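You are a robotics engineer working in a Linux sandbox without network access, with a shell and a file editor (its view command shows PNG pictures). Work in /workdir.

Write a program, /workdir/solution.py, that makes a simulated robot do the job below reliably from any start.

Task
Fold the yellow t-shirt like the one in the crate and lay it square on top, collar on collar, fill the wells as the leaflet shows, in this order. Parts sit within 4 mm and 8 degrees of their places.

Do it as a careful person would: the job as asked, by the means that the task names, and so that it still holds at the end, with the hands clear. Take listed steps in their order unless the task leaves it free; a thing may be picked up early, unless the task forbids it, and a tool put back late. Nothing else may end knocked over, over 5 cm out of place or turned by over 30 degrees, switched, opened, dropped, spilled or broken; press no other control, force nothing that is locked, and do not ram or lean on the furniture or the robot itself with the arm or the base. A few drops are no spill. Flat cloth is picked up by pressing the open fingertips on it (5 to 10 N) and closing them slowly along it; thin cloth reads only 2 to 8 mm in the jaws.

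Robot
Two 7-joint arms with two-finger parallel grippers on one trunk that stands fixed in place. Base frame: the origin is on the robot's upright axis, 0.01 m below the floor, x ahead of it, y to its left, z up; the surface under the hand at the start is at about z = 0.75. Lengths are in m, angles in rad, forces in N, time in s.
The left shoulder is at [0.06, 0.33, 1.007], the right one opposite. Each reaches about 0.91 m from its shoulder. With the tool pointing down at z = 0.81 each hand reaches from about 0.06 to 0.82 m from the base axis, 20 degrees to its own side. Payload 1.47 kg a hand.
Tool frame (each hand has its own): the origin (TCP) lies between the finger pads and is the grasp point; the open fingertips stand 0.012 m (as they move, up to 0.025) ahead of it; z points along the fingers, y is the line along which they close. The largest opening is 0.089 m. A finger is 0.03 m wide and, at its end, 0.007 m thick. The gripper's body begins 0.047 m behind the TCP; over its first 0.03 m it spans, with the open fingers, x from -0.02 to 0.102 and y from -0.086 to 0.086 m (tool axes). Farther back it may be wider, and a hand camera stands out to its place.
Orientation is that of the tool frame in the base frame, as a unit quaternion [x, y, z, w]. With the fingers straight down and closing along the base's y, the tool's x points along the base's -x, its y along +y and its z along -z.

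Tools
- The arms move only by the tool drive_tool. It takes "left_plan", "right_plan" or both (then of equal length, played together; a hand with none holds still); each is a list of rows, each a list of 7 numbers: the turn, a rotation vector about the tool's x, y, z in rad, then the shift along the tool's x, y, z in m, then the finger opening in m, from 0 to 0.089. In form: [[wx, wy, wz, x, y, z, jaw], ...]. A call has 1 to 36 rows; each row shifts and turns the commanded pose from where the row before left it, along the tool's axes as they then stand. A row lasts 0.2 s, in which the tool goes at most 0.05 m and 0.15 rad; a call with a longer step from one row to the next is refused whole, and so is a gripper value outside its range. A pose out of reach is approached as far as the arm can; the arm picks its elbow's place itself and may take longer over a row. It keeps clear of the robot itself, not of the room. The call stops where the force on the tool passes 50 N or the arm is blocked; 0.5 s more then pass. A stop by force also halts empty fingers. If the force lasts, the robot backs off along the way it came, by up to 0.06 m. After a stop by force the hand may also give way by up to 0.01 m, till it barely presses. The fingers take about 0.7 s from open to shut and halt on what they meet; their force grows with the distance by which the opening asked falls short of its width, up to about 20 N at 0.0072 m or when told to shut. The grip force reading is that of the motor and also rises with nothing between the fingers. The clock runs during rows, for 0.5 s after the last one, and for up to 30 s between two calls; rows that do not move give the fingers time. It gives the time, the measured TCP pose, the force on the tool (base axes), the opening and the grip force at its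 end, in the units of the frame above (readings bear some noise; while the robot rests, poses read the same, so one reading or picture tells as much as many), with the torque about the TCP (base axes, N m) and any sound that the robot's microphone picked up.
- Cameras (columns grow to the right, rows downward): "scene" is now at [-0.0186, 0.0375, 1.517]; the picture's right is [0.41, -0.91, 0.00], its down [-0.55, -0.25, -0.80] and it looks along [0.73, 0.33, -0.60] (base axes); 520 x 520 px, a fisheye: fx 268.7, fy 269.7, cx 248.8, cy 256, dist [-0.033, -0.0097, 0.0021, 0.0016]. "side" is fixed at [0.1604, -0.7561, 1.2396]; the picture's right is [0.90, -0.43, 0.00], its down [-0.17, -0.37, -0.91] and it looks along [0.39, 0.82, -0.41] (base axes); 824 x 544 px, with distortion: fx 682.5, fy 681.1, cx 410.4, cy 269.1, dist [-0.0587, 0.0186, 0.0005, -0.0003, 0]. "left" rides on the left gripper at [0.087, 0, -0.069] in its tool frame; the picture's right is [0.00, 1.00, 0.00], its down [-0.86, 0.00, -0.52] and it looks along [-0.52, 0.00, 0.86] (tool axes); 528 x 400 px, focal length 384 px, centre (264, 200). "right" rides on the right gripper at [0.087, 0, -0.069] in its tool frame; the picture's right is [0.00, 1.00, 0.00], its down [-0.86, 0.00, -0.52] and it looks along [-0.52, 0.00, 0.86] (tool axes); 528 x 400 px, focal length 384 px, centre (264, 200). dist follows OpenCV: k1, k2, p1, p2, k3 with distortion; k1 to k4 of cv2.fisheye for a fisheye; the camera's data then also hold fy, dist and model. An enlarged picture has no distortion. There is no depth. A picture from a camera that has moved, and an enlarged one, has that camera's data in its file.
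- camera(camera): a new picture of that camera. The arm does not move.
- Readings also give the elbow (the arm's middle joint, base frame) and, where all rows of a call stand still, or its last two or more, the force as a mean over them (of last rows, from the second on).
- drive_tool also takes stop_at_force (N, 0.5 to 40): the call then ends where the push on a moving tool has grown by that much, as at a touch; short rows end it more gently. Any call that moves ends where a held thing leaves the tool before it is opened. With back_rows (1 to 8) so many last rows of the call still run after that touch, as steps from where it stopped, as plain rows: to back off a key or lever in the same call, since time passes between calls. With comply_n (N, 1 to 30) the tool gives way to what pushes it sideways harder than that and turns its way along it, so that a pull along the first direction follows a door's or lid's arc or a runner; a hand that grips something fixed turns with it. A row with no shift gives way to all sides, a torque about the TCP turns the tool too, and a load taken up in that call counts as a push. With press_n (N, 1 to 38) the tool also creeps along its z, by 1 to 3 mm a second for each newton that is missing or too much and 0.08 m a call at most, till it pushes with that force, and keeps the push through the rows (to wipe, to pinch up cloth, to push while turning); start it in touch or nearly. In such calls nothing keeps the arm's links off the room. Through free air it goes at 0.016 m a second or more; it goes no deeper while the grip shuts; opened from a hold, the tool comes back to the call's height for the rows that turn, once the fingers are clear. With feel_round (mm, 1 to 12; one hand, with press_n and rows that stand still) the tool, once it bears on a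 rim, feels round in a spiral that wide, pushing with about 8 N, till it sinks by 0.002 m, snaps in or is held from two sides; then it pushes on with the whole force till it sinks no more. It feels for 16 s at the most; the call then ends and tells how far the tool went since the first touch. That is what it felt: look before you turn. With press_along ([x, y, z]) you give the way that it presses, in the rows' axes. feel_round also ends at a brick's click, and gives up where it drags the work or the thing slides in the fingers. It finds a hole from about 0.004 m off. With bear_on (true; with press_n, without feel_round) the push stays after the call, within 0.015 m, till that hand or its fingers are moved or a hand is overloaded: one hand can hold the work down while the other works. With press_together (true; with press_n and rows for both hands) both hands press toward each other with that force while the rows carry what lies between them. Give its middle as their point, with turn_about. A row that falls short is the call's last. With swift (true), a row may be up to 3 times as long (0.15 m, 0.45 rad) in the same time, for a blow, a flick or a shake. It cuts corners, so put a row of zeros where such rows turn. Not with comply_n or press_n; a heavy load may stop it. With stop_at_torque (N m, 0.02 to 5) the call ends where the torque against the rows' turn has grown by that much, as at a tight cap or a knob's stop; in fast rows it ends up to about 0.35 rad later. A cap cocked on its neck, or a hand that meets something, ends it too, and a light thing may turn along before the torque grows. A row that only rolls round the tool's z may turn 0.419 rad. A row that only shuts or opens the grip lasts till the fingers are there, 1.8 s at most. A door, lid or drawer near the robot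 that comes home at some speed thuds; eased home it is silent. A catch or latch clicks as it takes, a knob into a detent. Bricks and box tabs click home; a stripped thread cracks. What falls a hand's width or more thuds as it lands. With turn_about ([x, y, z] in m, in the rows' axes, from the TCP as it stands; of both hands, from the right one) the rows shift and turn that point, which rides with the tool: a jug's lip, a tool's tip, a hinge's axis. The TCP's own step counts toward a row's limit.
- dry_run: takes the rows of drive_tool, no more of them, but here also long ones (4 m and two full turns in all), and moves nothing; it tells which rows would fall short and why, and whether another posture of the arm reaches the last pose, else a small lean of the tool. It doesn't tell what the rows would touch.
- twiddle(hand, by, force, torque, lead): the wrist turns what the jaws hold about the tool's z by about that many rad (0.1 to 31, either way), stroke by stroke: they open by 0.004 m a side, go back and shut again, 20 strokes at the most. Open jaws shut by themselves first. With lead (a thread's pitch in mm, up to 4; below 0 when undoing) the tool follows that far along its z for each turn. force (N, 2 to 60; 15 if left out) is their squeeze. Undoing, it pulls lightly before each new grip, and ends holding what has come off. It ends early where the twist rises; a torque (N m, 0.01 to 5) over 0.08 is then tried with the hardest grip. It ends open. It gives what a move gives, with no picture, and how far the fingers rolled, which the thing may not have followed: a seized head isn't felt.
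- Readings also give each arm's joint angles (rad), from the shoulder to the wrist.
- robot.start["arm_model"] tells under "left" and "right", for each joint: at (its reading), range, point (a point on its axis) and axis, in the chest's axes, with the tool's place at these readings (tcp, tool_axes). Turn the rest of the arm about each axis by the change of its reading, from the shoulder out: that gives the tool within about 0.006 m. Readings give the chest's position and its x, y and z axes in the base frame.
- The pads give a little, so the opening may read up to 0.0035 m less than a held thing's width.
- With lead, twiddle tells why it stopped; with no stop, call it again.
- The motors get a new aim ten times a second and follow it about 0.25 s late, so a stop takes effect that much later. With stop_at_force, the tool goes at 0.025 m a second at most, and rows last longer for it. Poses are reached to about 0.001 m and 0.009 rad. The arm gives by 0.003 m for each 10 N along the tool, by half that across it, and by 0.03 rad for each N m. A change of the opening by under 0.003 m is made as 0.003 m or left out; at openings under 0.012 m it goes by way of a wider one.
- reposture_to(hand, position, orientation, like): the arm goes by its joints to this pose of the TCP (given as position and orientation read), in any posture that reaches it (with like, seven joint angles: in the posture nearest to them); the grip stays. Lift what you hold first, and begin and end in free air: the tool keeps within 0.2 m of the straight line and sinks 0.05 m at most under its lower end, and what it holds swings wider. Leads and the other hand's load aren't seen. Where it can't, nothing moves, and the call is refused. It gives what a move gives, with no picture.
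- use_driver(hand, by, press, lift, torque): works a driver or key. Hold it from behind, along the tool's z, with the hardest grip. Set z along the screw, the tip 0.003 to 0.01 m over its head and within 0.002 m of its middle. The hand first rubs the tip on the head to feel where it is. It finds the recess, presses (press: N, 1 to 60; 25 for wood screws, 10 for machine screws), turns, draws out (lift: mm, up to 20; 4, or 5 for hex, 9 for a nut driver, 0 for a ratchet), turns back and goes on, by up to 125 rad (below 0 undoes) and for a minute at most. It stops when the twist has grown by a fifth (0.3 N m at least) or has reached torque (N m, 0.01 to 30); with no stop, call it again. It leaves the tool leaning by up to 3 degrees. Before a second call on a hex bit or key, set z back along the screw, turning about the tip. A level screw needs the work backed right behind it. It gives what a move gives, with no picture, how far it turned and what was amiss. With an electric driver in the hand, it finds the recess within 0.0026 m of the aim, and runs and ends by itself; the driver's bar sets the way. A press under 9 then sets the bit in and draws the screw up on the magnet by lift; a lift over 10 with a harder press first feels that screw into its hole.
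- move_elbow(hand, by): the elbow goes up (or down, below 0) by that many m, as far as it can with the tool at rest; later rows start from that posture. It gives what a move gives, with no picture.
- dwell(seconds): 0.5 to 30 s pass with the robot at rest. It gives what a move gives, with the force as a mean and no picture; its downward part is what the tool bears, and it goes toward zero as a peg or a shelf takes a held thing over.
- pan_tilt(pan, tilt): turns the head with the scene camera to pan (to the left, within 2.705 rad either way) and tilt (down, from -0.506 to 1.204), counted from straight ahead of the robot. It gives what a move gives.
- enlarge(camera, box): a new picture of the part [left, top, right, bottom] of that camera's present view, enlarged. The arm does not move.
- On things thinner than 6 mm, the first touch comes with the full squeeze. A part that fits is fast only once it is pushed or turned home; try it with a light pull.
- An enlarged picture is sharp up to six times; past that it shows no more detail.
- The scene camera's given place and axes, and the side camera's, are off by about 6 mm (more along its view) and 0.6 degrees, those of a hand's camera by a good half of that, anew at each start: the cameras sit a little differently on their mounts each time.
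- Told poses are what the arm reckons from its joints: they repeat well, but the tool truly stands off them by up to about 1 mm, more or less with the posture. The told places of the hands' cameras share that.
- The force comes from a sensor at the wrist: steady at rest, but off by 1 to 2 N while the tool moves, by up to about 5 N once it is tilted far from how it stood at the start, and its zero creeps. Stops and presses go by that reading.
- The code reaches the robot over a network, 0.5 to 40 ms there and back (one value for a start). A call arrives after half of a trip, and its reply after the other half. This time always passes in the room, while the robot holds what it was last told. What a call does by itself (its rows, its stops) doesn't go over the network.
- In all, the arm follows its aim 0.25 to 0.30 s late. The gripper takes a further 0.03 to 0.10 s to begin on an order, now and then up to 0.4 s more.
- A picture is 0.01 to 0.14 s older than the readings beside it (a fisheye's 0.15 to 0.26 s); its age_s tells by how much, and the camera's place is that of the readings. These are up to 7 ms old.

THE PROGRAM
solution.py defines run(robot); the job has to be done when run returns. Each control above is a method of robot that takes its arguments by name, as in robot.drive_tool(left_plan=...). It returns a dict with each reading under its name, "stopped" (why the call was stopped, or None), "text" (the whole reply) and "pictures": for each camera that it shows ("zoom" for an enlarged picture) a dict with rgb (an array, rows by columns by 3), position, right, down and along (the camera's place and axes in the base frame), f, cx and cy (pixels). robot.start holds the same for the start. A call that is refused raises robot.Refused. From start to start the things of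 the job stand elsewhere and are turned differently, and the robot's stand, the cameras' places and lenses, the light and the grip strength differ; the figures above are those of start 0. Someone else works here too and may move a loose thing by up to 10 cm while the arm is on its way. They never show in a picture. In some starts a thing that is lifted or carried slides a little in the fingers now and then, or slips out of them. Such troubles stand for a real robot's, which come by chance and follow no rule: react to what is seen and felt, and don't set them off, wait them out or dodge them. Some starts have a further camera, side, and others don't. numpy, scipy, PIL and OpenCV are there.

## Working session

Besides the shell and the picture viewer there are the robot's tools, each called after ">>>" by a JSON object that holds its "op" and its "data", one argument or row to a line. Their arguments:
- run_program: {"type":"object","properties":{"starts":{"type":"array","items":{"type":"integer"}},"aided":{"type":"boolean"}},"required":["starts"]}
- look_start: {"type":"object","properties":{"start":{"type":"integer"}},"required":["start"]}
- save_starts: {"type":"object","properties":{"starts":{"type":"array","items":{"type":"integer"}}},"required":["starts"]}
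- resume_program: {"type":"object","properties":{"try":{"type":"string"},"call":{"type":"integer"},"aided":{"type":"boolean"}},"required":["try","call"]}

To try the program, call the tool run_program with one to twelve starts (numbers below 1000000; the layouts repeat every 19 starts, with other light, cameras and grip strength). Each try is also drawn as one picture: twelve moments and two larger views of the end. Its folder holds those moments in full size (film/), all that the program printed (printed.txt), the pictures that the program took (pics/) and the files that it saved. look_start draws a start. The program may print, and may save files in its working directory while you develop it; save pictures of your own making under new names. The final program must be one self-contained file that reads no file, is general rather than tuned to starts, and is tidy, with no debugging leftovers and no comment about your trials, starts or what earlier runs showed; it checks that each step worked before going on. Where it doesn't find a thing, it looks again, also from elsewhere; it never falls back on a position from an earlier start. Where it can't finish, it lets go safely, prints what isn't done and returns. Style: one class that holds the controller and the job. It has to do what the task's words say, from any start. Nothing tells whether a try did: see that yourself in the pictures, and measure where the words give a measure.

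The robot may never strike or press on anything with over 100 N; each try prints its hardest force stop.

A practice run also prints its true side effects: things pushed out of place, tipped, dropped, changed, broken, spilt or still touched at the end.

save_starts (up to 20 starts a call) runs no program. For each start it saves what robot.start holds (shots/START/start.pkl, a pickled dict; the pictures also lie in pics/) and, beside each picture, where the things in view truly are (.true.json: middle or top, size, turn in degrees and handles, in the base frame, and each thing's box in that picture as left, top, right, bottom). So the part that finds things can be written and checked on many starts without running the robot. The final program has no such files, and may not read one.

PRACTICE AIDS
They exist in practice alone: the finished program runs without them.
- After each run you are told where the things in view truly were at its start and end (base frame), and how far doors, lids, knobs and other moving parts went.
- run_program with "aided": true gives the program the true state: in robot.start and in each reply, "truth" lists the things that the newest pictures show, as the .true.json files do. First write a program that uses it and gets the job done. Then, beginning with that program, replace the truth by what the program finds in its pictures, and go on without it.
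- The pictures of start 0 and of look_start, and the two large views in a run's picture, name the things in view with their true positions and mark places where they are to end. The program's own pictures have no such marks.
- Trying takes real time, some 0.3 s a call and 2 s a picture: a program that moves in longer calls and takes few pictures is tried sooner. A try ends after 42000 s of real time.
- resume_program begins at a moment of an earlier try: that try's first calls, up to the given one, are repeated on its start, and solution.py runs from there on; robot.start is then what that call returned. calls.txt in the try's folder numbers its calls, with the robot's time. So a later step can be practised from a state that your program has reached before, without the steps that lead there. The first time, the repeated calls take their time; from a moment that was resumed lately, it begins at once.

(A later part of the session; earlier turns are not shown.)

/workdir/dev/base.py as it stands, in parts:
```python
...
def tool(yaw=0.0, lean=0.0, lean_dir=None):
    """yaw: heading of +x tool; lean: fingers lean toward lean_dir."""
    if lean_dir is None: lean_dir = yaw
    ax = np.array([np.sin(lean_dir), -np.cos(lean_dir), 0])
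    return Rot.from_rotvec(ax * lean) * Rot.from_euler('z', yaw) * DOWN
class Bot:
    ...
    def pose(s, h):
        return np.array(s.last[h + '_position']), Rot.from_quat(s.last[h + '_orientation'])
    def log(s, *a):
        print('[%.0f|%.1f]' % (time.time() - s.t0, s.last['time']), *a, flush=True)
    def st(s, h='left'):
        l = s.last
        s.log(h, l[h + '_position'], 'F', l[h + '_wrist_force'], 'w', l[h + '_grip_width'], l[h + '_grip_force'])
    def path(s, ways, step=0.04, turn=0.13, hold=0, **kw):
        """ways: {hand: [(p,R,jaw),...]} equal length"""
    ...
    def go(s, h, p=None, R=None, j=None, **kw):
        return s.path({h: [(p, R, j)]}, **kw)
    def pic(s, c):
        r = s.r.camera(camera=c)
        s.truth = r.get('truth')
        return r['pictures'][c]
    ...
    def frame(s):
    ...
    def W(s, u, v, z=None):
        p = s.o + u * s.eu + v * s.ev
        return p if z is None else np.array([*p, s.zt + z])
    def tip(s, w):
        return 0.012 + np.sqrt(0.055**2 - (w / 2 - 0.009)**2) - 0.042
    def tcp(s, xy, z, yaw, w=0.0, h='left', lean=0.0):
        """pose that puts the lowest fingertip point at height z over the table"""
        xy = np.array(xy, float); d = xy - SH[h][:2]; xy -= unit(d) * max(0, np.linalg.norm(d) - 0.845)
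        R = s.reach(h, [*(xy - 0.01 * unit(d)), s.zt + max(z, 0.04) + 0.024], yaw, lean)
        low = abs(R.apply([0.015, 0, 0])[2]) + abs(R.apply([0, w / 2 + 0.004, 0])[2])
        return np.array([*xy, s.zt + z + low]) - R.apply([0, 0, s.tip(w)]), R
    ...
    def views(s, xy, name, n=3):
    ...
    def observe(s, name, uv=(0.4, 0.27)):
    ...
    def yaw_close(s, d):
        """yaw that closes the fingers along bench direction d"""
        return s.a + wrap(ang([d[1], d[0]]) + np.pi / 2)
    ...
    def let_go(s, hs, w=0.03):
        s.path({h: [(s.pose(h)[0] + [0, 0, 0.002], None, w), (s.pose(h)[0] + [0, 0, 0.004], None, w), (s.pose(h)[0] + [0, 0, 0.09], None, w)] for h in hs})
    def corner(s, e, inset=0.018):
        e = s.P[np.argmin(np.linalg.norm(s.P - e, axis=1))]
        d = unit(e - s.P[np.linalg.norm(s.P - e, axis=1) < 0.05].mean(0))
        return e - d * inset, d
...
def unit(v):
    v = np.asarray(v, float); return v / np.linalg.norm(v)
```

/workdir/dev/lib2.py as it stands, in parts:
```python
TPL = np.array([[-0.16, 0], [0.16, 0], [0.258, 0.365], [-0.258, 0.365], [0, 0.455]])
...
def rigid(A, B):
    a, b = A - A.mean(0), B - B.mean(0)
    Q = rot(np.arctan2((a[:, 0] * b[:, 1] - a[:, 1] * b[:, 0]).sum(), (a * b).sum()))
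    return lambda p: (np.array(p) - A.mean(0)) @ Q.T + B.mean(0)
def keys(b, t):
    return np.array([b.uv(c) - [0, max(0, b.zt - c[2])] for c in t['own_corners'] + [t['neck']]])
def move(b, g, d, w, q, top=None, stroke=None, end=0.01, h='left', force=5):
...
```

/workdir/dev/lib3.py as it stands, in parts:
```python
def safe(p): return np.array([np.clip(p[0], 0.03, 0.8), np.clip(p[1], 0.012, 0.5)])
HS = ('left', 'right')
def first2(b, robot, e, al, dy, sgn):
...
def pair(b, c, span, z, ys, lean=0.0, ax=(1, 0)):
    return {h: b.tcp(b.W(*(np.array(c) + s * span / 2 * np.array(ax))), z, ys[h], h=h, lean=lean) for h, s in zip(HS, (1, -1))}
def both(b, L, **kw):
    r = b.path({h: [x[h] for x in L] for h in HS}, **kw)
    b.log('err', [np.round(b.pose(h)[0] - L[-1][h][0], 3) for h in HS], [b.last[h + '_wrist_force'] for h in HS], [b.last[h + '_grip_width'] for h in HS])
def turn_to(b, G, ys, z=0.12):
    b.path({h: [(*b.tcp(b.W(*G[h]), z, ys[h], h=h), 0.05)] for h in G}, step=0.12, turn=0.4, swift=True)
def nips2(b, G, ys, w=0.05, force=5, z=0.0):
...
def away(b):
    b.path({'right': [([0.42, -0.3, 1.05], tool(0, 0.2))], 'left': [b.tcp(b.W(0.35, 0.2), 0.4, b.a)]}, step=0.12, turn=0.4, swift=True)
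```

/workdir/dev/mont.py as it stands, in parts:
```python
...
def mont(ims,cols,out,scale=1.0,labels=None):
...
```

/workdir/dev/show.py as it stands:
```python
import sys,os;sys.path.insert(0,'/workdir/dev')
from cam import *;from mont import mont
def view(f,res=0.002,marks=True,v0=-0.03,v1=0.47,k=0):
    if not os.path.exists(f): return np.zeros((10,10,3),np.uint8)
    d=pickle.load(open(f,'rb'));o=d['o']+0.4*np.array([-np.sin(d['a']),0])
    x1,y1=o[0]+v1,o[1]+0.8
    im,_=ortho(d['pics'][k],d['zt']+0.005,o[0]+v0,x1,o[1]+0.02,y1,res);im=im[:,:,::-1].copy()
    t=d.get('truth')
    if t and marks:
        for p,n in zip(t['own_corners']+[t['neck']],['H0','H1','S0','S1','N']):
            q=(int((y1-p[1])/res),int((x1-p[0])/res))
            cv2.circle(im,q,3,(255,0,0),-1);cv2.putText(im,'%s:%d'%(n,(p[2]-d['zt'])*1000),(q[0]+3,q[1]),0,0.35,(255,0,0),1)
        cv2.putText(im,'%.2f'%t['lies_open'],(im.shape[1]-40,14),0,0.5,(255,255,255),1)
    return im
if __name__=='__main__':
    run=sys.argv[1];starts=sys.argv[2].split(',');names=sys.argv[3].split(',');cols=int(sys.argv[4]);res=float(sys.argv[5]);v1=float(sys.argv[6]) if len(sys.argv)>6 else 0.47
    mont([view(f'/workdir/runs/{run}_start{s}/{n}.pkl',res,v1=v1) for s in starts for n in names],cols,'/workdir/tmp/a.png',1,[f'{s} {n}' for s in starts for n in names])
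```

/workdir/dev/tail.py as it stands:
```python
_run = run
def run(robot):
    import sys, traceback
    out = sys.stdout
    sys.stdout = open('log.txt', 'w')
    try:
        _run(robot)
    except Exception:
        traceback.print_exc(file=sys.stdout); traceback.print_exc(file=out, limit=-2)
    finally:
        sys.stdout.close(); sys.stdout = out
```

View /workdir/tmp/a.png

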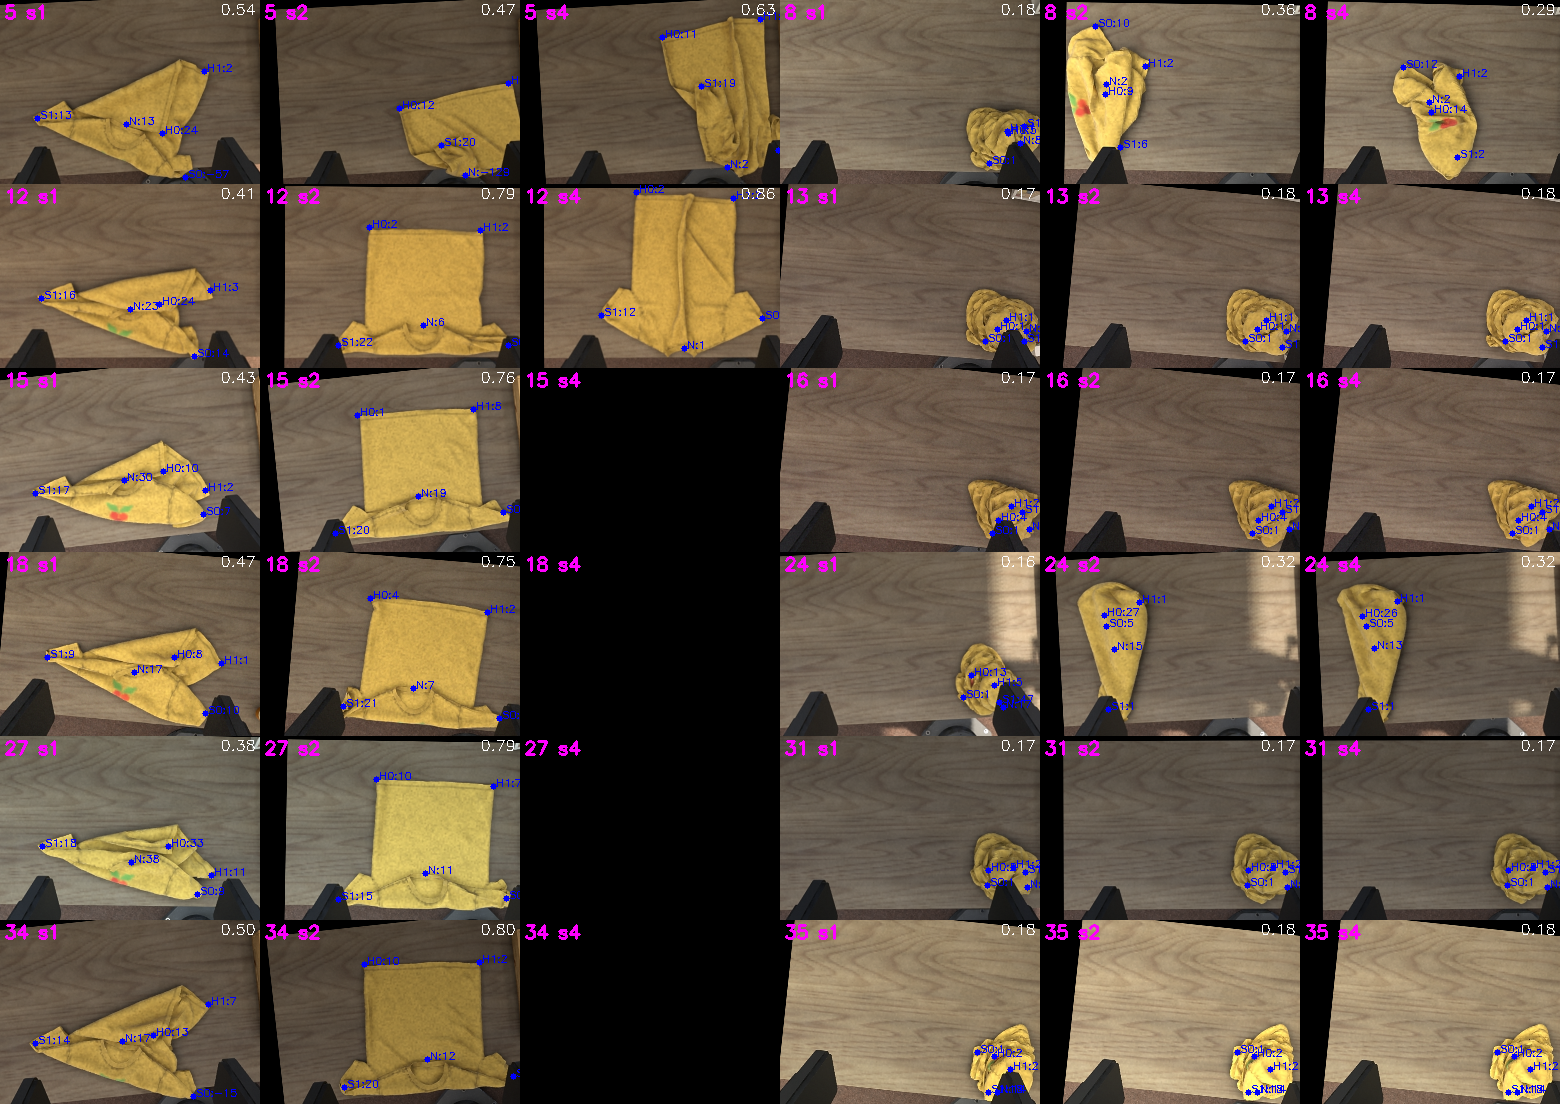

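```bash
cd /workdir && sed -n 4,9p runs/012_start13/log.txt | cut -c1-200; echo; sed -n 8,40p runs/012_start15/log.txt | cut -c1-260 | grep -v Trace | head -24; grep -h 'span\|yn' runs/012_start{12,15,18,27,34}/log.txt | tr '\n' ' '; grep -A6 'yn' runs/012_start12/log.txt | cut -c1-250; python3 - <<'E'
import sys;sys.path.insert(0,'dev')
from show import *
L=[('012',12,'s2'),('012',15,'s2'),('012',27,'s2'),('012',34,'s2'),('012',12,'s3'),('012',12,'f1')]
mont([view(f'/workdir/runs/{r}_start{s}/{n}.pkl',0.0015,v1=0.52)[:,100:] for r,s,n in L],3,'/workdir/tmp/a.png',1,[str(x) for x in L])
E
```

```text
[8|8.0] nips {'left': (array([0.541, 0.273]), array([-0.38,  0.  ]))}
[59|12.5] left [0.7104, 0.4468, 0.7681] F [-0.3, 0.5, 2.7] w 0.06 0.6
[105|14.0] left [0.7097, 0.4465, 0.7694] F [-0.1, 0.2, 0.2] w 0.0024 25.8
[232|22.2] left [0.5036, 0.0901, 1.3463] F [-0.2, 0.0, -1.2] w 0.002 26.4
[264|31.2] {'centre': [0.522, 0.074, 0.769], 'top_z': 0.837, 'own_corners': [[0.51, 0.078, 0.739], [0.536, 0.053, 0.739], [0.474, 0.115, 0.739], [0.474, -0.001, 0.798]], 'lies_open': 0.17, 'neck': [0.
[265|31.2] nips {'left': array([0.06884353, 0.0919554 ]), 'right': array([0.18923101, 0.07596295])} {'left': np.float64(-1.5524257463790256), 'right': np.float64(1.387257279888578)}

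[247|35.3] {'centre': [0.546, 0.39, 0.761], 'top_z': 0.789, 'own_corners': [[0.61, 0.298, 0.759], [0.553, 0.172, 0.751], [0.48, 0.177, 0.756], [0.545, 0.682, 0.766]], 'lies_open': 0.43, 'neck': [0.583, 0.414, 0.779]}
[248|35.3] nips {'left': array([0.67213168, 0.1754455 ]), 'right': array([0.19118512, 0.06151768])} {'left': np.float64(0.28640505231080693), 'right': np.float64(-0.3505560132973887)}
[324|43.2] left [0.5468, 0.6747, 0.7779] F [0.2, 0.2, 1.8] w 0.0496 0.1
[324|43.2] right [0.4842, 0.1845, 0.7735] F [-0.7, 0.2, 1.3] w 0.0503 0.5
[365|44.8] left [0.5473, 0.6741, 0.7791] F [0.2, -2.0, 3.8] w 0.0041 27.5
[365|44.8] right [0.4833, 0.1859, 0.7754] F [0.1, 2.0, 3.7] w 0.0037 27.9
[473|48.9] err [array([-0.   , -0.001, -0.001]), array([ 0.   ,  0.001, -0.002])] [[0.4, -1.0, -0.3], [-0.4, 1.8, 0.1]] [0.0037, 0.0033]
[514|50.8] err [array([ 0.002, -0.02 , -0.001]), array([-0.002,  0.019, -0.001])] [[0.6, -3.3, -0.3], [-0.7, 3.1, 0.2]] [0.0037, 0.0033]
[514|50.8] span 0.47777919375268285
[570|53.2] err [array([ 0.   , -0.001,  0.001]), array([-0.   ,  0.001,  0.001])] [[-0.1, -3.9, -0.3], [-0.3, 3.0, -0.1]] [0.0033, 0.0033]
[647|56.6] err [array([-0.   ,  0.003,  0.   ]), array([-0.   , -0.002, -0.   ])] [[0.5, -1.7, 1.9], [-0.3, 2.6, 0.4]] [0.0033, 0.0033]
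[682|67.8] {'centre': [0.557, 0.308, 0.754], 'top_z': 0.789, 'own_corners': [[0.777, 0.494, 0.75], [0.797, 0.147, 0.757], [0.486, 0.058, 0.769], [0.425, 0.561, 0.769]], 'lies_open': 0.76, 'neck': [0.535, 0.313, 0.768]}
[683|67.8] yn 0.2686582931094959
[683|67.8] nips {'left': array([0.39936155, 0.12876629]), 'right': array([0.21944212, 0.12338128])} {'left': np.float64(1.6747197551196598), 'right': np.float64(-1.4652802448803404)}
[735|75.5] left [0.5287, 0.3983, 0.7773] F [-0.1, -0.3, 1.3] w 0.0352 0.1
[735|75.5] right [0.5404, 0.2164, 0.7789] F [-0.2, -0.1, 2.0] w 0.0348 0.1
[827|81.3] left [0.5286, 0.3983, 0.7768] F [0.0, -0.8, 2.3] w 0.0048 3.2
[827|81.3] right [0.5402, 0.2164, 0.7784] F [-0.5, 0.0, 1.1] w 0.0019 27.9
[866|84.2] err [array([ 0.   , -0.001, -0.001]), array([ 0.001, -0.   , -0.   ])] [[-0.2, -0.1, 0.0], [-0.1, 0.3, 0.4]] [0.0044, 0.0019]
[891|94.8] {'centre': [0.435, 0.304, 0.027], 'top_z': 0.065, 'own_corners': [[0.325, 0.439, 0.016], [0.368, 0.207, 0.014], [0.457, 0.07, 0.013], [0.44, 0.503, 0.01]], 'lies_open': 0.33, 'neck': [0.428, 0.291, 0.01]}
  File "solution.py", line 403, in run
    _run(robot)
    ~~~~^^^^^^^
  File "solution.py", line 370, in run
[551|49.9] span 0.4741501074882742 [710|65.7] yn 0.2985212678268609 [514|50.8] span 0.47777919375268285 [683|67.8] yn 0.2686582931094959 [515|51.0] span 0.4626802904430784 [690|66.3] yn 0.27252780157448103 [490|49.2] span 0.48083150500022653 [644|65.3] yn 0.2816547511336205 [523|49.4] span 0.4432986923069196 [697|65.0] yn 0.29235707364927344 [710|65.7] yn 0.2985212678268609
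[710|65.7] nips {'left': array([0.39898089, 0.09470605]), 'right': array([0.21898736, 0.09317976])} {'left': np.float64(1.57), 'right': np.float64(-1.57)}
[763|73.4] left [0.5534, 0.4266, 0.7657] F [0.1, 0.0, 1.3] w 0.035 0.1
[763|73.4] right [0.5477, 0.2431, 0.7706] F [-0.1, -0.1, 1.4] w 0.0346 0.0
[788|74.9] left [0.5534, 0.4262, 0.7653] F [-0.9, -0.3, 2.9] w 0.0019 28.5
[788|74.9] right [0.5474, 0.2424, 0.7696] F [0.1, 0.3, 0.0] w 0.0 19.9
[831|78.2] err [array([ 0.   ,  0.001, -0.001]), array([-0., -0., -0.])] [[0.1, -0.3, 0.1], [0.0, 0.1, -0.1]] [0.0019, 0.0]
```

View /workdir/tmp/a.png

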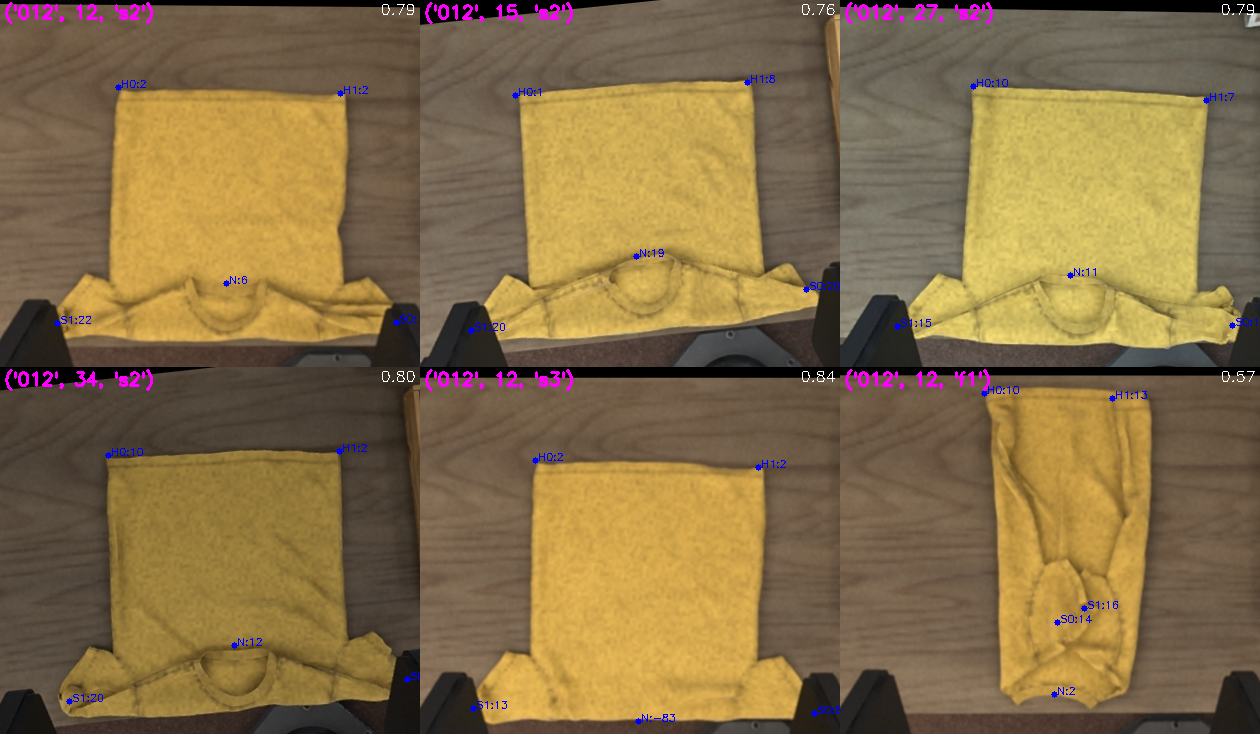

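```bash
cd /workdir
for s in 18 27 34; do grep -A5 'yn' runs/012_start$s/log.txt | tail -2 | cut -c1-150; done; grep -n "" runs/012_start13/calls.txt | sed -n 10,13p | cut -c1-50,300-700
cat >> dev/lib3.py <<'E'
def slide(b, g, q, w=0.085, force=4, dyaw=0.0, h='left', y=None):
    y = b.a if y is None else y; turn_to(b, {h: g}, {h: y}); P = b.tcp(b.W(*g), 0, y, w, h); Q = b.tcp(b.W(*q), 0, y + dyaw, w, h)
    lean = max(np.arccos(-x[1].apply([0, 0, 1])[2]) for x in (P, Q))
    def at(p, yy, z):
        R = tool(yy, lean); return b.W(*p, z + 0.015 * np.sin(lean)) - R.apply([0, 0, b.tip(w)]), R, w
    b.go(h, *at(g, y, 0.03)); b.go(h, at(g, y, -0.004)[0], stop_at_force=3, step=0.005); b.st(h)
    z = b.pose(h)[0][2] - at(g, y, 0)[0][2] - (force - b.last[h + '_wrist_force'][2]) * 0.0003
    b.path({h: [at(g, y, z), at(q, y + dyaw, z)]}, step=0.015, turn=0.08); b.st(h)
    b.go(h, *at(q, y + dyaw, 0.08))
def edge_nip(b, h, g, y, w, force, lo, hi):
    up = lambda z: np.array([0, 0, z]); P = b.tcp(b.W(*g), 0, y, w, h)
    b.go(h, P[0] + up(0.02), P[1], w); b.go(h, P[0] - up(0.004), stop_at_force=2, step=0.005)
    z = b.pose(h)[0][2] - P[0][2] + b.last[h + '_wrist_force'][2] * 0.0003; z0 = z; z -= force * 0.0003
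    for n in range(4):
        b.path({h: [(P[0] + up(z), None, w), (P[0] + up(z + b.tip(0) - b.tip(w)), None, 0.0), (P[0] + up(z + 0.012), None, 0.0)]})
        x = b.last[h + '_grip_width']; b.log('EDGE', h, round(z0, 4), round(z, 4), x)
        if lo < x < hi: return True
        z += 0.0012 if x > hi else -0.0008
        b.path({h: [(P[0] + up(0.015), None, w), (P[0] + up(0.035), None, w)]})
    return False
E
cat > dev/e11.py <<'E'
def run(robot):
    b = Bot(robot); b.frame()
    k = [5, 8, 12, 43, 15, 16, 18, 24, 27, 31, 34, 35].index(b.start)
    first2(b, robot, [0.66, 0.21], 0.05, 0.15, -1)
    C = keys(b, b.observe('s1')); uc = 0.31
    (gl, dl), (gr, dr) = b.corner(C[3], 0.008), b.corner(C[2], 0.008)
    ys = dict(left=b.yaw_close(dl), right=b.yaw_close(dr))
    nips2(b, dict(left=safe(gl), right=safe(gr)), ys)
    y2 = dict(left=b.a, right=b.a)
    both(b, [pair(b, (gl + gr) / 2, min(0.44, np.linalg.norm(gl - gr)), 0.1, ys, ax=unit(gl - gr)), pair(b, (uc, 0.2), 0.43, 0.43, y2)], step=0.049)
    both(b, [pair(b, (uc, 0.2), 0.53, 0.43, y2)], stop_at_force=3)
    sp = np.linalg.norm(np.subtract(*[b.pose(h)[0] + b.pose(h)[1].apply([0, 0, 0.024]) for h in HS])) - 0.015; b.log('span', sp)
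    vh = 0.41
    if k % 2:
        both(b, [pair(b, (uc, 0.12), sp, 0.42, y2, 0.8)])
        both(b, [pair(b, (uc, vh), sp, 0.40, y2, 0.8), pair(b, (uc, vh - 0.04), sp, 0.29, y2, 0.8), pair(b, (uc, vh - 0.12), sp, 0.18, y2, 0.6), pair(b, (uc, vh - 0.2), sp, 0.08, y2, 0.4), pair(b, (uc, vh - 0.27), sp, 0.03, y2, 0.3), pair(b, (uc, vh - 0.28), sp, 0.012, y2, 0.3)], step=0.148, turn=0.44, swift=True)
    else:
        both(b, [pair(b, (uc, vh), sp, 0.40, y2)], hold=3)
        both(b, [pair(b, (uc, vh - 0.01), sp, 0.36, y2), pair(b, (uc, vh - 0.19), sp, 0.18, y2, 0.4), pair(b, (uc, vh - 0.32), sp, 0.05, y2, 0.4), pair(b, (uc, vh - 0.355), sp, 0.012, y2, 0.3)], step=0.049)
    b.let_go(HS); away(b)
    C = keys(b, b.observe('s2', (uc, 0.25))); f = rigid(TPL[:4], C[:4])
    if np.linalg.norm(f(TPL[:4]) - C[:4], axis=1).max() > 0.05: return
    g = f([0, [0.11, 0.18][(k // 2) % 2]]); D = 0.03 - f([0, 0.47])[1]
    if D > 0.02:
        slide(b, g, g + [0, D])
        C = keys(b, b.observe('s3', (uc, 0.25))); f = rigid(TPL[:4], C[:4])
    up = f([0, 1]) - f([0, 0]); ex = f([1, 0]) - f([0, 0])
    yn = (C[4] - f([0, 0])) @ up; b.log('yn', yn)
    y3 = dict(left=b.a + 1.57, right=b.a - 1.57)
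    x = [0.0, 0.09, 0.13][k % 3]; yt = 0.465 - 0.43 * (x - 0.062) if x else 0.455; yg = yn + 0.455 - yt
    hs = HS if x else ['left']; G = {h: safe(f([s * x, yg + 0.004])) for h, s in zip(hs, (-1, 1))}; turn_to(b, G, y3)
    for h in hs: edge_nip(b, h, G[h], y3[h], 0.04, [0, 3][k // 6], 0.0006, 0.0036)
    L = [pair(b, f([0, yg + (yt - 0.012 - yg) * s]), 2 * x + 0.005, z, y3, ax=-ex) for s, z in [(0.1, 0.04), (0.5, 0.07), (0.9, 0.04), (1.0, 0.01)]]
    b.path({h: [p[h] for p in L] for h in hs}, step=0.03)
    b.let_go(hs); away(b)
    C = keys(b, b.observe('s4', (uc, 0.25))); f = rigid(TPL[[0, 1, 4]], C[[0, 1, 4]])
    if np.linalg.norm(f(TPL) - C, axis=1).max() > 0.05: return
    def side(sgn, x):
        move(b, safe(f([sgn * (x[0] - 0.004), x[1]])), f([-sgn, 0]) - f([0, 0]), 0.05, safe(f([sgn * (0.222 - x[0]), x[1]])), None, None, end=0.014)
    up = f([0, 1]) - f([0, 0]); ex = f([1, 0]) - f([0, 0]); Q = (b.P - f([0, 0])) @ np.array([ex, up]).T
    for sgn in (1, -1):
        side(sgn, (np.max(sgn * Q[abs(Q[:, 1] - 0.07) < 0.01, 0]) - 0.005, 0.07))
        p = Q[np.argmax(sgn * Q[:, 0])]; side(sgn, (abs(p[0]) - 0.01, p[1] - 0.005))
    C = keys(b, b.observe('f1', (uc, 0.25)))
    Q = (b.P - f([0, 0])) @ np.array([ex, up]).T; x = 0.088; Q[:, 0] -= (x0 := (C[4] - f([0, 0])) @ ex)
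    yt = np.mean([Q[abs(Q[:, 0] - s * x) < 0.005, 1].max() for s in (1, -1)]) - 0.012
    nips2(b, dict(left=safe(f([x0 - x, yt])), right=safe(f([x0 + x, yt]))), y3, 0.06)
    c = f([x0, yt]); c1 = c + [-0.06, -0.17]; top = [0.07, 0.13][(k // 3) % 2]; D = 0.44
    both(b, [pair(b, c, 2 * x, 0.03, y3, ax=-ex), pair(b, c1, 2 * x, 0.04, y3)] + [pair(b, c1 + [0.02 * s, D * s], 2 * x, z, y3) for s, z in [(0.08, 0.7 * top), (0.3, top), (0.75, top), (0.93, 0.06), (1, 0.02)]], step=0.04)
    b.pic('scene'); b.let_go(HS); away(b)
    b.observe('f2', (uc, 0.25))
    v0, v1 = np.percentile(b.P[:, 1], [1, 99]); G = {}
    if abs(v1 - v0 - 0.245) > 0.06: return
    for h, v in zip(HS, (v0 + 0.025, v1 - 0.055)):
        G[h] = np.array([b.P[abs(b.P[:, 1] - v) < 0.01, 0].min() + 0.008, v])
    y4 = dict(left=b.a, right=b.a)
    nips2(b, G, y4, 0.06)
    c = (G['left'] + G['right']) / 2; ax = unit(G['left'] - G['right']); sp = np.linalg.norm(G['left'] - G['right']); e = np.array([-0.135 - 0.1075 + 0.02, 0.29 - 0.015])
    both(b, [pair(b, c + [0.01, 0], sp, 0.08, y4, ax=ax), pair(b, (0.05, e[1]), sp, 0.12, y4, ax=(0, -1)), pair(b, e + [0.05, 0], sp, 0.09, y4, ax=(0, -1)), pair(b, e, sp, 0.045, y4, ax=(0, -1))], step=0.03)
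    b.pic('scene'); b.let_go(HS); away(b)
    b.views(b.W(-0.08, 0.29), 'c1', 2)
E
cat dev/cam.py dev/base.py dev/lib2.py dev/lib3.py dev/e11.py dev/tail.py > solution.py; python3 -c "import solution"; sed -i 's/traceback.print_exc(file=out, limit=-2)/print(repr(sys.exc_info()[1]), file=out)/' dev/tail.py solution.py
```

```text
[879|81.2] left [0.6153, 0.3882, 0.761] F [-0.7, 0.2, 2.2] w 0.0016 27.5
[879|81.2] right [0.594, 0.1284, 0.7602] F [-1.0, -0.1, 3.7] w 0.0064 4.2
[812|78.4] left [0.5233, 0.4166, 0.7703] F [-0.3, -0.4, 2.1] w 0.0053 3.1
[812|78.4] right [0.509, 0.1576, 0.7712] F [0.5, -0.6, 2.6] w 0.0036 4.9
[848|78.6] left [0.4788, 0.4145, 0.7703] F [-0.6, 0.5, 1.8] w 0.0016 28.0
[848|78.6] right [0.4934, 0.1546, 0.77] F [0.4, 1.0, 3.4] w 0.0035 6.4
10:10 22.2 s drive_tool
11:11 23.2 s drive_tool
12:12 25.8 s drive_tool
13:13 27.4 s drive_tool
```

>>> {"op": "run_program", "data": {
  "starts": [5,8,12,43,15,16,18,24,27,31,34,35],
  "aided": true
}}

```text
start 5: the program ran to its end; ended at 67 s after 40 calls; force stops 0; side effects: none; picture: runs/013_start5/film.png
truly, at the start (base frame, m): yellow t-shirt middle [0.538, 0.395, 0.775], its own corners (two of the hem, then the upper outer ends) [[0.483, 0.374, 0.754], [0.511, 0.419, 0.751], [0.547, 0.361, 0.75], [0.542, 0.541, 0.756]], the middle of its top edge [0.58, 0.431, 0.751], 21% lying open; coffee tin middle [0.506, -0.328, 0.796], turned 65.0 degrees; honey jar middle [0.484, -0.128, 0.781], turned -164.0 degrees; nut tin middle [0.595, -0.529, 0.777], turned 84.0 degrees; soap carton middle [0.477, -0.244, 0.784], turned -68.0 degrees; folded yellow t-shirt middle [0.708, -0.233, 0.767], turned -88.0 degrees; gift crate middle [0.713, -0.282, 0.767], turned -87.0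 degrees
truly, at the end (base frame, m): yellow t-shirt middle [0.558, 0.204, 0.754], its own corners (two of the hem, then the upper outer ends) [[0.785, 0.392, 0.76], [0.81, 0.047, 0.756], [0.461, -0.05, 0.755], [0.433, 0.448, 0.761]], the middle of its top edge [0.496, 0.197, 0.755], 80% lying open; coffee tin middle [0.506, -0.328, 0.796], turned 65.0 degrees; honey jar middle [0.484, -0.128, 0.781], turned -164.0 degrees; nut tin middle [0.595, -0.529, 0.777], turned 84.0 degrees; soap carton middle [0.477, -0.244, 0.784], turned -68.0 degrees; folded yellow t-shirt middle [0.708, -0.233, 0.767], turned -88.0 degrees; gift crate middle [0.713, -0.282, 0.767], turned -87.0 degrees
solution.py:347: RuntimeWarning: invalid value encountered in arccos
  lean = max(np.arccos(-x[1].apply([0, 0, 1])[2]) for x in (P, Q))
ValueError('Found zero norm quaternions in `quat`.')

start 8: the program ran to its end; ended at 113 s after 76 calls; force stops 0; side effects: none; picture: runs/013_start8/film.png
truly, at the start (base frame, m): yellow t-shirt middle [0.677, 0.432, 0.76], its own corners (two of the hem, then the upper outer ends) [[0.619, 0.421, 0.739], [0.654, 0.462, 0.735], [0.68, 0.398, 0.734], [0.706, 0.576, 0.74]], the middle of its top edge [0.724, 0.462, 0.735], 20% lying open; coffee tin middle [0.507, -0.034, 0.781], turned 165.0 degrees; honey jar middle [0.474, -0.312, 0.766], turned 176.0 degrees; nut tin middle [0.489, -0.451, 0.761], turned 61.0 degrees; soap carton middle [0.504, -0.11, 0.768], turned -134.0 degrees; folded yellow t-shirt middle [0.704, -0.153, 0.752], turned -92.0 degrees; gift crate middle [0.706, -0.203, 0.751], turned -91.0 degrees
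truly, at the end (base frame, m): yellow t-shirt middle [0.571, 0.3, 0.742], its own corners (two of the hem, then the upper outer ends) [[0.752, 0.452, 0.752], [0.742, 0.145, 0.735], [0.549, 0.06, 0.751], [0.568, 0.537, 0.752]], the middle of its top edge [0.437, 0.305, 0.736], 63% lying open; coffee tin middle [0.506, -0.034, 0.781], turned 164.0 degrees; honey jar middle [0.474, -0.312, 0.766], turned 176.0 degrees; nut tin middle [0.489, -0.451, 0.761], turned 61.0 degrees; soap carton middle [0.504, -0.11, 0.768], turned -134.0 degrees; gift crate middle [0.706, -0.203, 0.751], turned -91.0 degrees; folded yellow t-shirt middle [0.704, -0.153, 0.752], turned -92.0 degrees

start 12: the program ran to its end; ended at 114 s after 72 calls; force stops 0; side effects: none; picture: runs/013_start12/film.png
truly, at the start (base frame, m): yellow t-shirt middle [0.618, 0.437, 0.761], its own corners (two of the hem, then the upper outer ends) [[0.559, 0.428, 0.74], [0.597, 0.467, 0.737], [0.619, 0.402, 0.736], [0.654, 0.578, 0.742]], the middle of its top edge [0.667, 0.463, 0.737], 20% lying open; coffee tin middle [0.539, -0.23, 0.782], turned -155.0 degrees; honey jar middle [0.549, -0.112, 0.767], turned 104.0 degrees; nut tin middle [0.532, -0.397, 0.763], turned -76.0 degrees; soap carton middle [0.554, -0.036, 0.77], turned 80.0 degrees; gift crate middle [0.748, -0.157, 0.753], turned -90.0 degrees; folded yellow t-shirt middle [0.744, -0.108, 0.753], turned -90.0 degrees
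truly, at the end (base frame, m): yellow t-shirt middle [0.621, 0.355, 0.744], its own corners (two of the hem, then the upper outer ends) [[0.762, 0.571, 0.746], [0.855, 0.245, 0.737], [0.557, 0.086, 0.743], [0.574, 0.598, 0.743]], the middle of its top edge [0.521, 0.335, 0.754], 65% lying open; coffee tin middle [0.539, -0.23, 0.782], turned -155.0 degrees; honey jar middle [0.549, -0.112, 0.767], turned 104.0 degrees; nut tin middle [0.532, -0.397, 0.763], turned -76.0 degrees; soap carton middle [0.554, -0.036, 0.77], turned 80.0 degrees

start 43: the program ran to its end; ended at 71 s after 40 calls; force stops 0; side effects: none; picture: runs/013_start43/film.png
truly, at the start (base frame, m): yellow t-shirt middle [0.538, 0.395, 0.768], its own corners (two of the hem, then the upper outer ends) [[0.483, 0.374, 0.747], [0.511, 0.419, 0.743], [0.547, 0.361, 0.743], [0.542, 0.541, 0.749]], the middle of its top edge [0.58, 0.431, 0.743], 21% lying open; coffee tin middle [0.506, -0.328, 0.789], turned 65.0 degrees; honey jar middle [0.484, -0.128, 0.774], turned -164.0 degrees; nut tin middle [0.595, -0.529, 0.77], turned 84.0 degrees; soap carton middle [0.477, -0.244, 0.777], turned -68.0 degrees; gift crate middle [0.713, -0.282, 0.76], turned -87.0 degrees; folded yellow t-shirt middle [0.708, -0.233, 0.76], turned -88.0 degrees
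truly, at the end (base frame, m): yellow t-shirt middle [0.621, 0.21, 0.748], its own corners (two of the hem, then the upper outer ends) [[0.844, 0.387, 0.751], [0.821, 0.055, 0.743], [0.519, -0.052, 0.75], [0.498, 0.459, 0.757]], the middle of its top edge [0.567, 0.204, 0.748], 77% lying open; coffee tin middle [0.506, -0.328, 0.789], turned 65.0 degrees; honey jar middle [0.484, -0.128, 0.774], turned -164.0 degrees; nut tin middle [0.595, -0.529, 0.77], turned 84.0 degrees; soap carton middle [0.477, -0.244, 0.777], turned -68.0 degrees; folded yellow t-shirt middle [0.708, -0.233, 0.76], turned -88.0 degrees; gift crate middle [0.713, -0.282, 0.76], turned -87.0 degrees
solution.py:347: RuntimeWarning: invalid value encountered in arccos
  lean = max(np.arccos(-x[1].apply([0, 0, 1])[2]) for x in (P, Q))
ValueError('Found zero norm quaternions in `quat`.')

start 15: the program ran to its end; ended at 114 s after 74 calls; force stops 0; side effects: none; picture: runs/013_start15/film.png
truly, at the start (base frame, m): yellow t-shirt middle [0.639, 0.482, 0.775], its own corners (two of the hem, then the upper outer ends) [[0.589, 0.449, 0.754], [0.607, 0.5, 0.75], [0.655, 0.451, 0.75], [0.612, 0.625, 0.756]], the middle of its top edge [0.672, 0.527, 0.75], 20% lying open; coffee tin middle [0.524, -0.252, 0.796], turned -132.0 degrees; honey jar middle [0.527, -0.062, 0.781], turned 51.0 degrees; nut tin middle [0.542, -0.396, 0.777], turned 108.0 degrees; soap carton middle [0.551, -0.134, 0.784], turned -106.0 degrees; folded yellow t-shirt middle [0.741, -0.117, 0.767], turned -84.0 degrees; gift crate middle [0.75, -0.166, 0.767], turned -84.0 degrees
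truly, at the end (base frame, m): yellow t-shirt middle [0.569, 0.321, 0.757], its own corners (two of the hem, then the upper outer ends) [[0.683, 0.502, 0.77], [0.81, 0.265, 0.758], [0.537, 0.058, 0.754], [0.527, 0.55, 0.762]], the middle of its top edge [0.431, 0.302, 0.751], 65% lying open; coffee tin middle [0.524, -0.252, 0.796], turned -132.0 degrees; honey jar middle [0.527, -0.062, 0.781], turned 51.0 degrees; nut tin middle [0.542, -0.396, 0.777], turned 108.0 degrees; soap carton middle [0.551, -0.134, 0.784], turned -106.0 degrees

start 16: the program ran to its end; ended at 65 s after 39 calls; force stops 0; side effects: none; picture: runs/013_start16/film.png
truly, at the start (base frame, m): yellow t-shirt middle [0.749, 0.433, 0.762], its own corners (two of the hem, then the upper outer ends) [[0.69, 0.421, 0.741], [0.726, 0.462, 0.737], [0.752, 0.398, 0.736], [0.777, 0.576, 0.742]], the middle of its top edge [0.796, 0.462, 0.737], 20% lying open; coffee tin middle [0.473, -0.254, 0.783], turned 105.0 degrees; honey jar middle [0.522, -0.085, 0.768], turned -67.0 degrees; nut tin middle [0.495, -0.425, 0.763], turned 93.0 degrees; soap carton middle [0.525, -0.177, 0.77], turned -113.0 degrees; folded yellow t-shirt middle [0.721, -0.213, 0.754], turned -96.0 degrees; gift crate middle [0.718, -0.262, 0.753], turned -96.0 degrees
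truly, at the end (base frame, m): yellow t-shirt middle [0.717, 0.228, 0.741], its own corners (two of the hem, then the upper outer ends) [[0.939, 0.362, 0.737], [0.807, 0.047, 0.738], [0.568, -0.01, 0.75], [0.637, 0.506, 0.75]], the middle of its top edge [0.678, 0.238, 0.741], 69% lying open; coffee tin middle [0.473, -0.254, 0.783], turned 105.0 degrees; honey jar middle [0.522, -0.085, 0.768], turned -67.0 degrees; nut tin middle [0.495, -0.425, 0.763], turned 93.0 degrees; soap carton middle [0.525, -0.177, 0.77], turned -113.0 degrees; gift crate middle [0.718, -0.262, 0.753], turned -96.0 degrees; folded yellow t-shirt middle [0.721, -0.213, 0.754], turned -96.0 degrees

start 18: the program ran to its end; ended at 68 s after 40 calls; force stops 0; side effects: none; picture: runs/013_start18/film.png
truly, at the start (base frame, m): yellow t-shirt middle [0.765, 0.374, 0.758], its own corners (two of the hem, then the upper outer ends) [[0.713, 0.346, 0.737], [0.734, 0.395, 0.733], [0.778, 0.342, 0.733], [0.75, 0.519, 0.739]], the middle of its top edge [0.801, 0.416, 0.733], 20% lying open; coffee tin middle [0.542, -0.307, 0.779], turned -84.0 degrees; honey jar middle [0.545, -0.045, 0.764], turned -33.0 degrees; nut tin middle [0.521, -0.49, 0.76], turned -94.0 degrees; soap carton middle [0.53, -0.183, 0.767], turned 57.0 degrees; gift crate middle [0.75, -0.266, 0.75], turned -95.0 degrees; folded yellow t-shirt middle [0.751, -0.216, 0.75], turned -95.0 degrees
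truly, at the end (base frame, m): yellow t-shirt middle [0.666, 0.244, 0.737], its own corners (two of the hem, then the upper outer ends) [[0.916, 0.386, 0.733], [0.875, 0.045, 0.733], [0.534, -0.001, 0.764], [0.565, 0.524, 0.749]], the middle of its top edge [0.629, 0.255, 0.738], 78% lying open; coffee tin middle [0.542, -0.307, 0.779], turned -84.0 degrees; honey jar middle [0.538, -0.067, 0.764], turned -28.0 degrees; nut tin middle [0.521, -0.49, 0.76], turned -94.0 degrees; soap carton middle [0.53, -0.183, 0.767], turned 57.0 degrees; gift crate middle [0.75, -0.266, 0.75], turned -95.0 degrees
solution.py:347: RuntimeWarning: invalid value encountered in arccos
  lean = max(np.arccos(-x[1].apply([0, 0, 1])[2]) for x in (P, Q))
ValueError('Found zero norm quaternions in `quat`.')

start 24: the program ran to its end; ended at 66 s after 40 calls; force stops 0; side effects: none; picture: runs/013_start24/film.png
truly, at the start (base frame, m): yellow t-shirt middle [0.538, 0.395, 0.77], its own corners (two of the hem, then the upper outer ends) [[0.483, 0.374, 0.749], [0.511, 0.419, 0.745], [0.547, 0.361, 0.745], [0.542, 0.541, 0.751]], the middle of its top edge [0.58, 0.431, 0.745], 21% lying open; coffee tin middle [0.506, -0.328, 0.791], turned 65.0 degrees; honey jar middle [0.484, -0.128, 0.776], turned -164.0 degrees; nut tin middle [0.595, -0.529, 0.772], turned 84.0 degrees; soap carton middle [0.477, -0.244, 0.779], turned -68.0 degrees; gift crate middle [0.713, -0.282, 0.762], turned -87.0 degrees; folded yellow t-shirt middle [0.708, -0.233, 0.762], turned -88.0 degrees
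truly, at the end (base frame, m): yellow t-shirt middle [0.625, 0.215, 0.75], its own corners (two of the hem, then the upper outer ends) [[0.847, 0.402, 0.745], [0.815, 0.066, 0.745], [0.533, -0.048, 0.766], [0.49, 0.462, 0.752]], the middle of its top edge [0.56, 0.203, 0.756], 75% lying open; coffee tin middle [0.506, -0.328, 0.791], turned 65.0 degrees; honey jar middle [0.484, -0.128, 0.776], turned -164.0 degrees; nut tin middle [0.595, -0.529, 0.772], turned 84.0 degrees; soap carton middle [0.477, -0.244, 0.779], turned -68.0 degrees; folded yellow t-shirt middle [0.708, -0.233, 0.762], turned -88.0 degrees; gift crate middle [0.713, -0.282, 0.762], turned -87.0 degrees
solution.py:347: RuntimeWarning: invalid value encountered in arccos
  lean = max(np.arccos(-x[1].apply([0, 0, 1])[2]) for x in (P, Q))
ValueError('Found zero norm quaternions in `quat`.')

start 27: the program ran to its end; ended at 112 s after 70 calls; force stops 0; side effects: none; picture: runs/013_start27/film.png
truly, at the start (base frame, m): yellow t-shirt middle [0.677, 0.432, 0.768], its own corners (two of the hem, then the upper outer ends) [[0.619, 0.421, 0.748], [0.654, 0.462, 0.744], [0.68, 0.398, 0.743], [0.706, 0.576, 0.749]], the middle of its top edge [0.724, 0.462, 0.744], 20% lying open; coffee tin middle [0.507, -0.034, 0.789], turned 165.0 degrees; honey jar middle [0.474, -0.312, 0.774], turned 176.0 degrees; nut tin middle [0.489, -0.451, 0.77], turned 61.0 degrees; soap carton middle [0.504, -0.11, 0.777], turned -134.0 degrees; gift crate middle [0.706, -0.203, 0.76], turned -91.0 degrees; folded yellow t-shirt middle [0.704, -0.153, 0.76], turned -92.0 degrees
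truly, at the end (base frame, m): yellow t-shirt middle [0.578, 0.286, 0.751], its own corners (two of the hem, then the upper outer ends) [[0.783, 0.439, 0.756], [0.751, 0.101, 0.754], [0.512, 0.037, 0.745], [0.554, 0.543, 0.758]], the middle of its top edge [0.466, 0.301, 0.751], 63% lying open; coffee tin middle [0.5, -0.056, 0.768], turned -101.0 degrees; honey jar middle [0.474, -0.312, 0.774], turned 176.0 degrees; nut tin middle [0.489, -0.451, 0.77], turned 61.0 degrees; soap carton middle [0.505, -0.112, 0.777], turned -136.0 degrees; gift crate middle [0.706, -0.203, 0.76], turned -91.0 degrees; folded yellow t-shirt middle [0.704, -0.153, 0.76], turned -92.0 degrees

start 31: the program ran to its end; ended at 68 s after 39 calls; force stops 0; side effects: none; picture: runs/013_start31/film.png
truly, at the start (base frame, m): yellow t-shirt middle [0.618, 0.437, 0.759], its own corners (two of the hem, then the upper outer ends) [[0.559, 0.428, 0.738], [0.597, 0.467, 0.734], [0.619, 0.402, 0.733], [0.654, 0.578, 0.739]], the middle of its top edge [0.667, 0.463, 0.734], 20% lying open; coffee tin middle [0.539, -0.23, 0.78], turned -155.0 degrees; honey jar middle [0.549, -0.112, 0.765], turned 104.0 degrees; nut tin middle [0.532, -0.397, 0.76], turned -76.0 degrees; soap carton middle [0.554, -0.036, 0.767], turned 80.0 degrees; folded yellow t-shirt middle [0.744, -0.108, 0.751], turned -90.0 degrees; gift crate middle [0.748, -0.157, 0.75], turned -90.0 degrees
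truly, at the end (base frame, m): yellow t-shirt middle [0.691, 0.341, 0.739], its own corners (two of the hem, then the upper outer ends) [[0.905, 0.49, 0.734], [0.824, 0.165, 0.734], [0.597, 0.086, 0.744], [0.588, 0.6, 0.738]], the middle of its top edge [0.665, 0.356, 0.738], 68% lying open; coffee tin middle [0.539, -0.23, 0.78], turned -155.0 degrees; honey jar middle [0.549, -0.112, 0.765], turned 104.0 degrees; nut tin middle [0.532, -0.397, 0.76], turned -76.0 degrees; soap carton middle [0.554, -0.036, 0.767], turned 80.0 degrees

start 34: the program ran to its end; ended at 114 s after 72 calls; force stops 0; side effects: none; picture: runs/013_start34/film.png
truly, at the start (base frame, m): yellow t-shirt middle [0.639, 0.482, 0.768], its own corners (two of the hem, then the upper outer ends) [[0.589, 0.449, 0.747], [0.607, 0.5, 0.743], [0.655, 0.451, 0.742], [0.612, 0.625, 0.748]], the middle of its top edge [0.672, 0.527, 0.743], 20% lying open; coffee tin middle [0.524, -0.252, 0.789], turned -132.0 degrees; honey jar middle [0.527, -0.062, 0.774], turned 51.0 degrees; nut tin middle [0.542, -0.396, 0.769], turned 108.0 degrees; soap carton middle [0.551, -0.134, 0.776], turned -106.0 degrees; gift crate middle [0.75, -0.166, 0.759], turned -84.0 degrees; folded yellow t-shirt middle [0.741, -0.117, 0.76], turned -84.0 degrees
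truly, at the end (base frame, m): yellow t-shirt middle [0.543, 0.322, 0.751], its own corners (two of the hem, then the upper outer ends) [[0.705, 0.51, 0.753], [0.745, 0.176, 0.754], [0.535, 0.074, 0.752], [0.512, 0.561, 0.75]], the middle of its top edge [0.419, 0.318, 0.743], 61% lying open; coffee tin middle [0.524, -0.252, 0.789], turned -132.0 degrees; honey jar middle [0.527, -0.062, 0.774], turned 51.0 degrees; nut tin middle [0.542, -0.396, 0.769], turned 108.0 degrees; soap carton middle [0.551, -0.134, 0.776], turned -106.0 degrees

start 35: the program ran to its end; ended at 64 s after 39 calls; force stops 0; side effects: none; picture: runs/013_start35/film.png
truly, at the start (base frame, m): yellow t-shirt middle [0.749, 0.433, 0.774], its own corners (two of the hem, then the upper outer ends) [[0.69, 0.421, 0.753], [0.726, 0.462, 0.749], [0.752, 0.398, 0.748], [0.777, 0.576, 0.754]], the middle of its top edge [0.796, 0.462, 0.749], 20% lying open; coffee tin middle [0.473, -0.254, 0.795], turned 105.0 degrees; honey jar middle [0.522, -0.085, 0.78], turned -67.0 degrees; nut tin middle [0.495, -0.425, 0.775], turned 93.0 degrees; soap carton middle [0.525, -0.177, 0.782], turned -113.0 degrees
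truly, at the end (base frame, m): yellow t-shirt middle [0.708, 0.235, 0.754], its own corners (two of the hem, then the upper outer ends) [[0.861, 0.374, 0.749], [0.847, 0.036, 0.749], [0.575, -0.009, 0.764], [0.63, 0.51, 0.768]], the middle of its top edge [0.666, 0.247, 0.753], 70% lying open; coffee tin middle [0.473, -0.254, 0.795], turned 105.0 degrees; honey jar middle [0.522, -0.085, 0.78], turned -67.0 degrees; nut tin middle [0.495, -0.425, 0.775], turned 93.0 degrees; soap carton middle [0.525, -0.177, 0.782], turned -113.0 degrees; gift crate middle [0.718, -0.262, 0.765], turned -96.0 degrees; folded yellow t-shirt middle [0.721, -0.213, 0.766], turned -96.0 degrees
```

```bash
cd /workdir && for s in 5 8 12 43 15 16 18 24 27 31 34 35; do echo $s $(grep -h 'EDGE\|STOP\|span' runs/013_start$s/log.txt | cut -d' ' -f2- | cut -c1-40); done; python3 dev/show.py 013 5,8,12,43,15,16,18,24,27,31,34,35 s2,s3,s4 6 0.003 0.56
```

```text
5 span 0.4553280896594169
8 span 0.478858615490205 EDGE left 0.0047 0.0047 0.0 EDGE left 0.0047 0.0039 0.0031 EDGE right 0.0071 0.0071 0.0 EDGE right 0.0071 0.0063 0.0 EDGE right 0.0071 0.0055 0.002
12 span 0.5067117627644534 EDGE left 0.0051 0.0051 0.0023 EDGE right 0.0071 0.0071 0.0 EDGE right 0.0071 0.0063 0.0015
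43 span 0.4675991615925016
15 span 0.4673168183050283 STOP stopped in row 3 (left hand): the h EDGE left 0.0051 0.0051 0.0 EDGE left 0.0051 0.0043 0.003 EDGE right 0.004 0.004 0.0 EDGE right 0.004 0.0032 0.0015
16 span 0.4913124367451486
18 span 0.5106319874928388
24 span 0.4773127967770747
27 span 0.49275376376672464 EDGE left 0.0053 0.0044 0.0019 EDGE right 0.0047 0.0038 0.0019
31 span 0.5004729248990261
34 span 0.4797043973306046 EDGE left 0.0057 0.0048 0.0032 EDGE right 0.0048 0.0039 0.0 EDGE right 0.0048 0.0031 0.0026
35 span 0.4805902381404831
```

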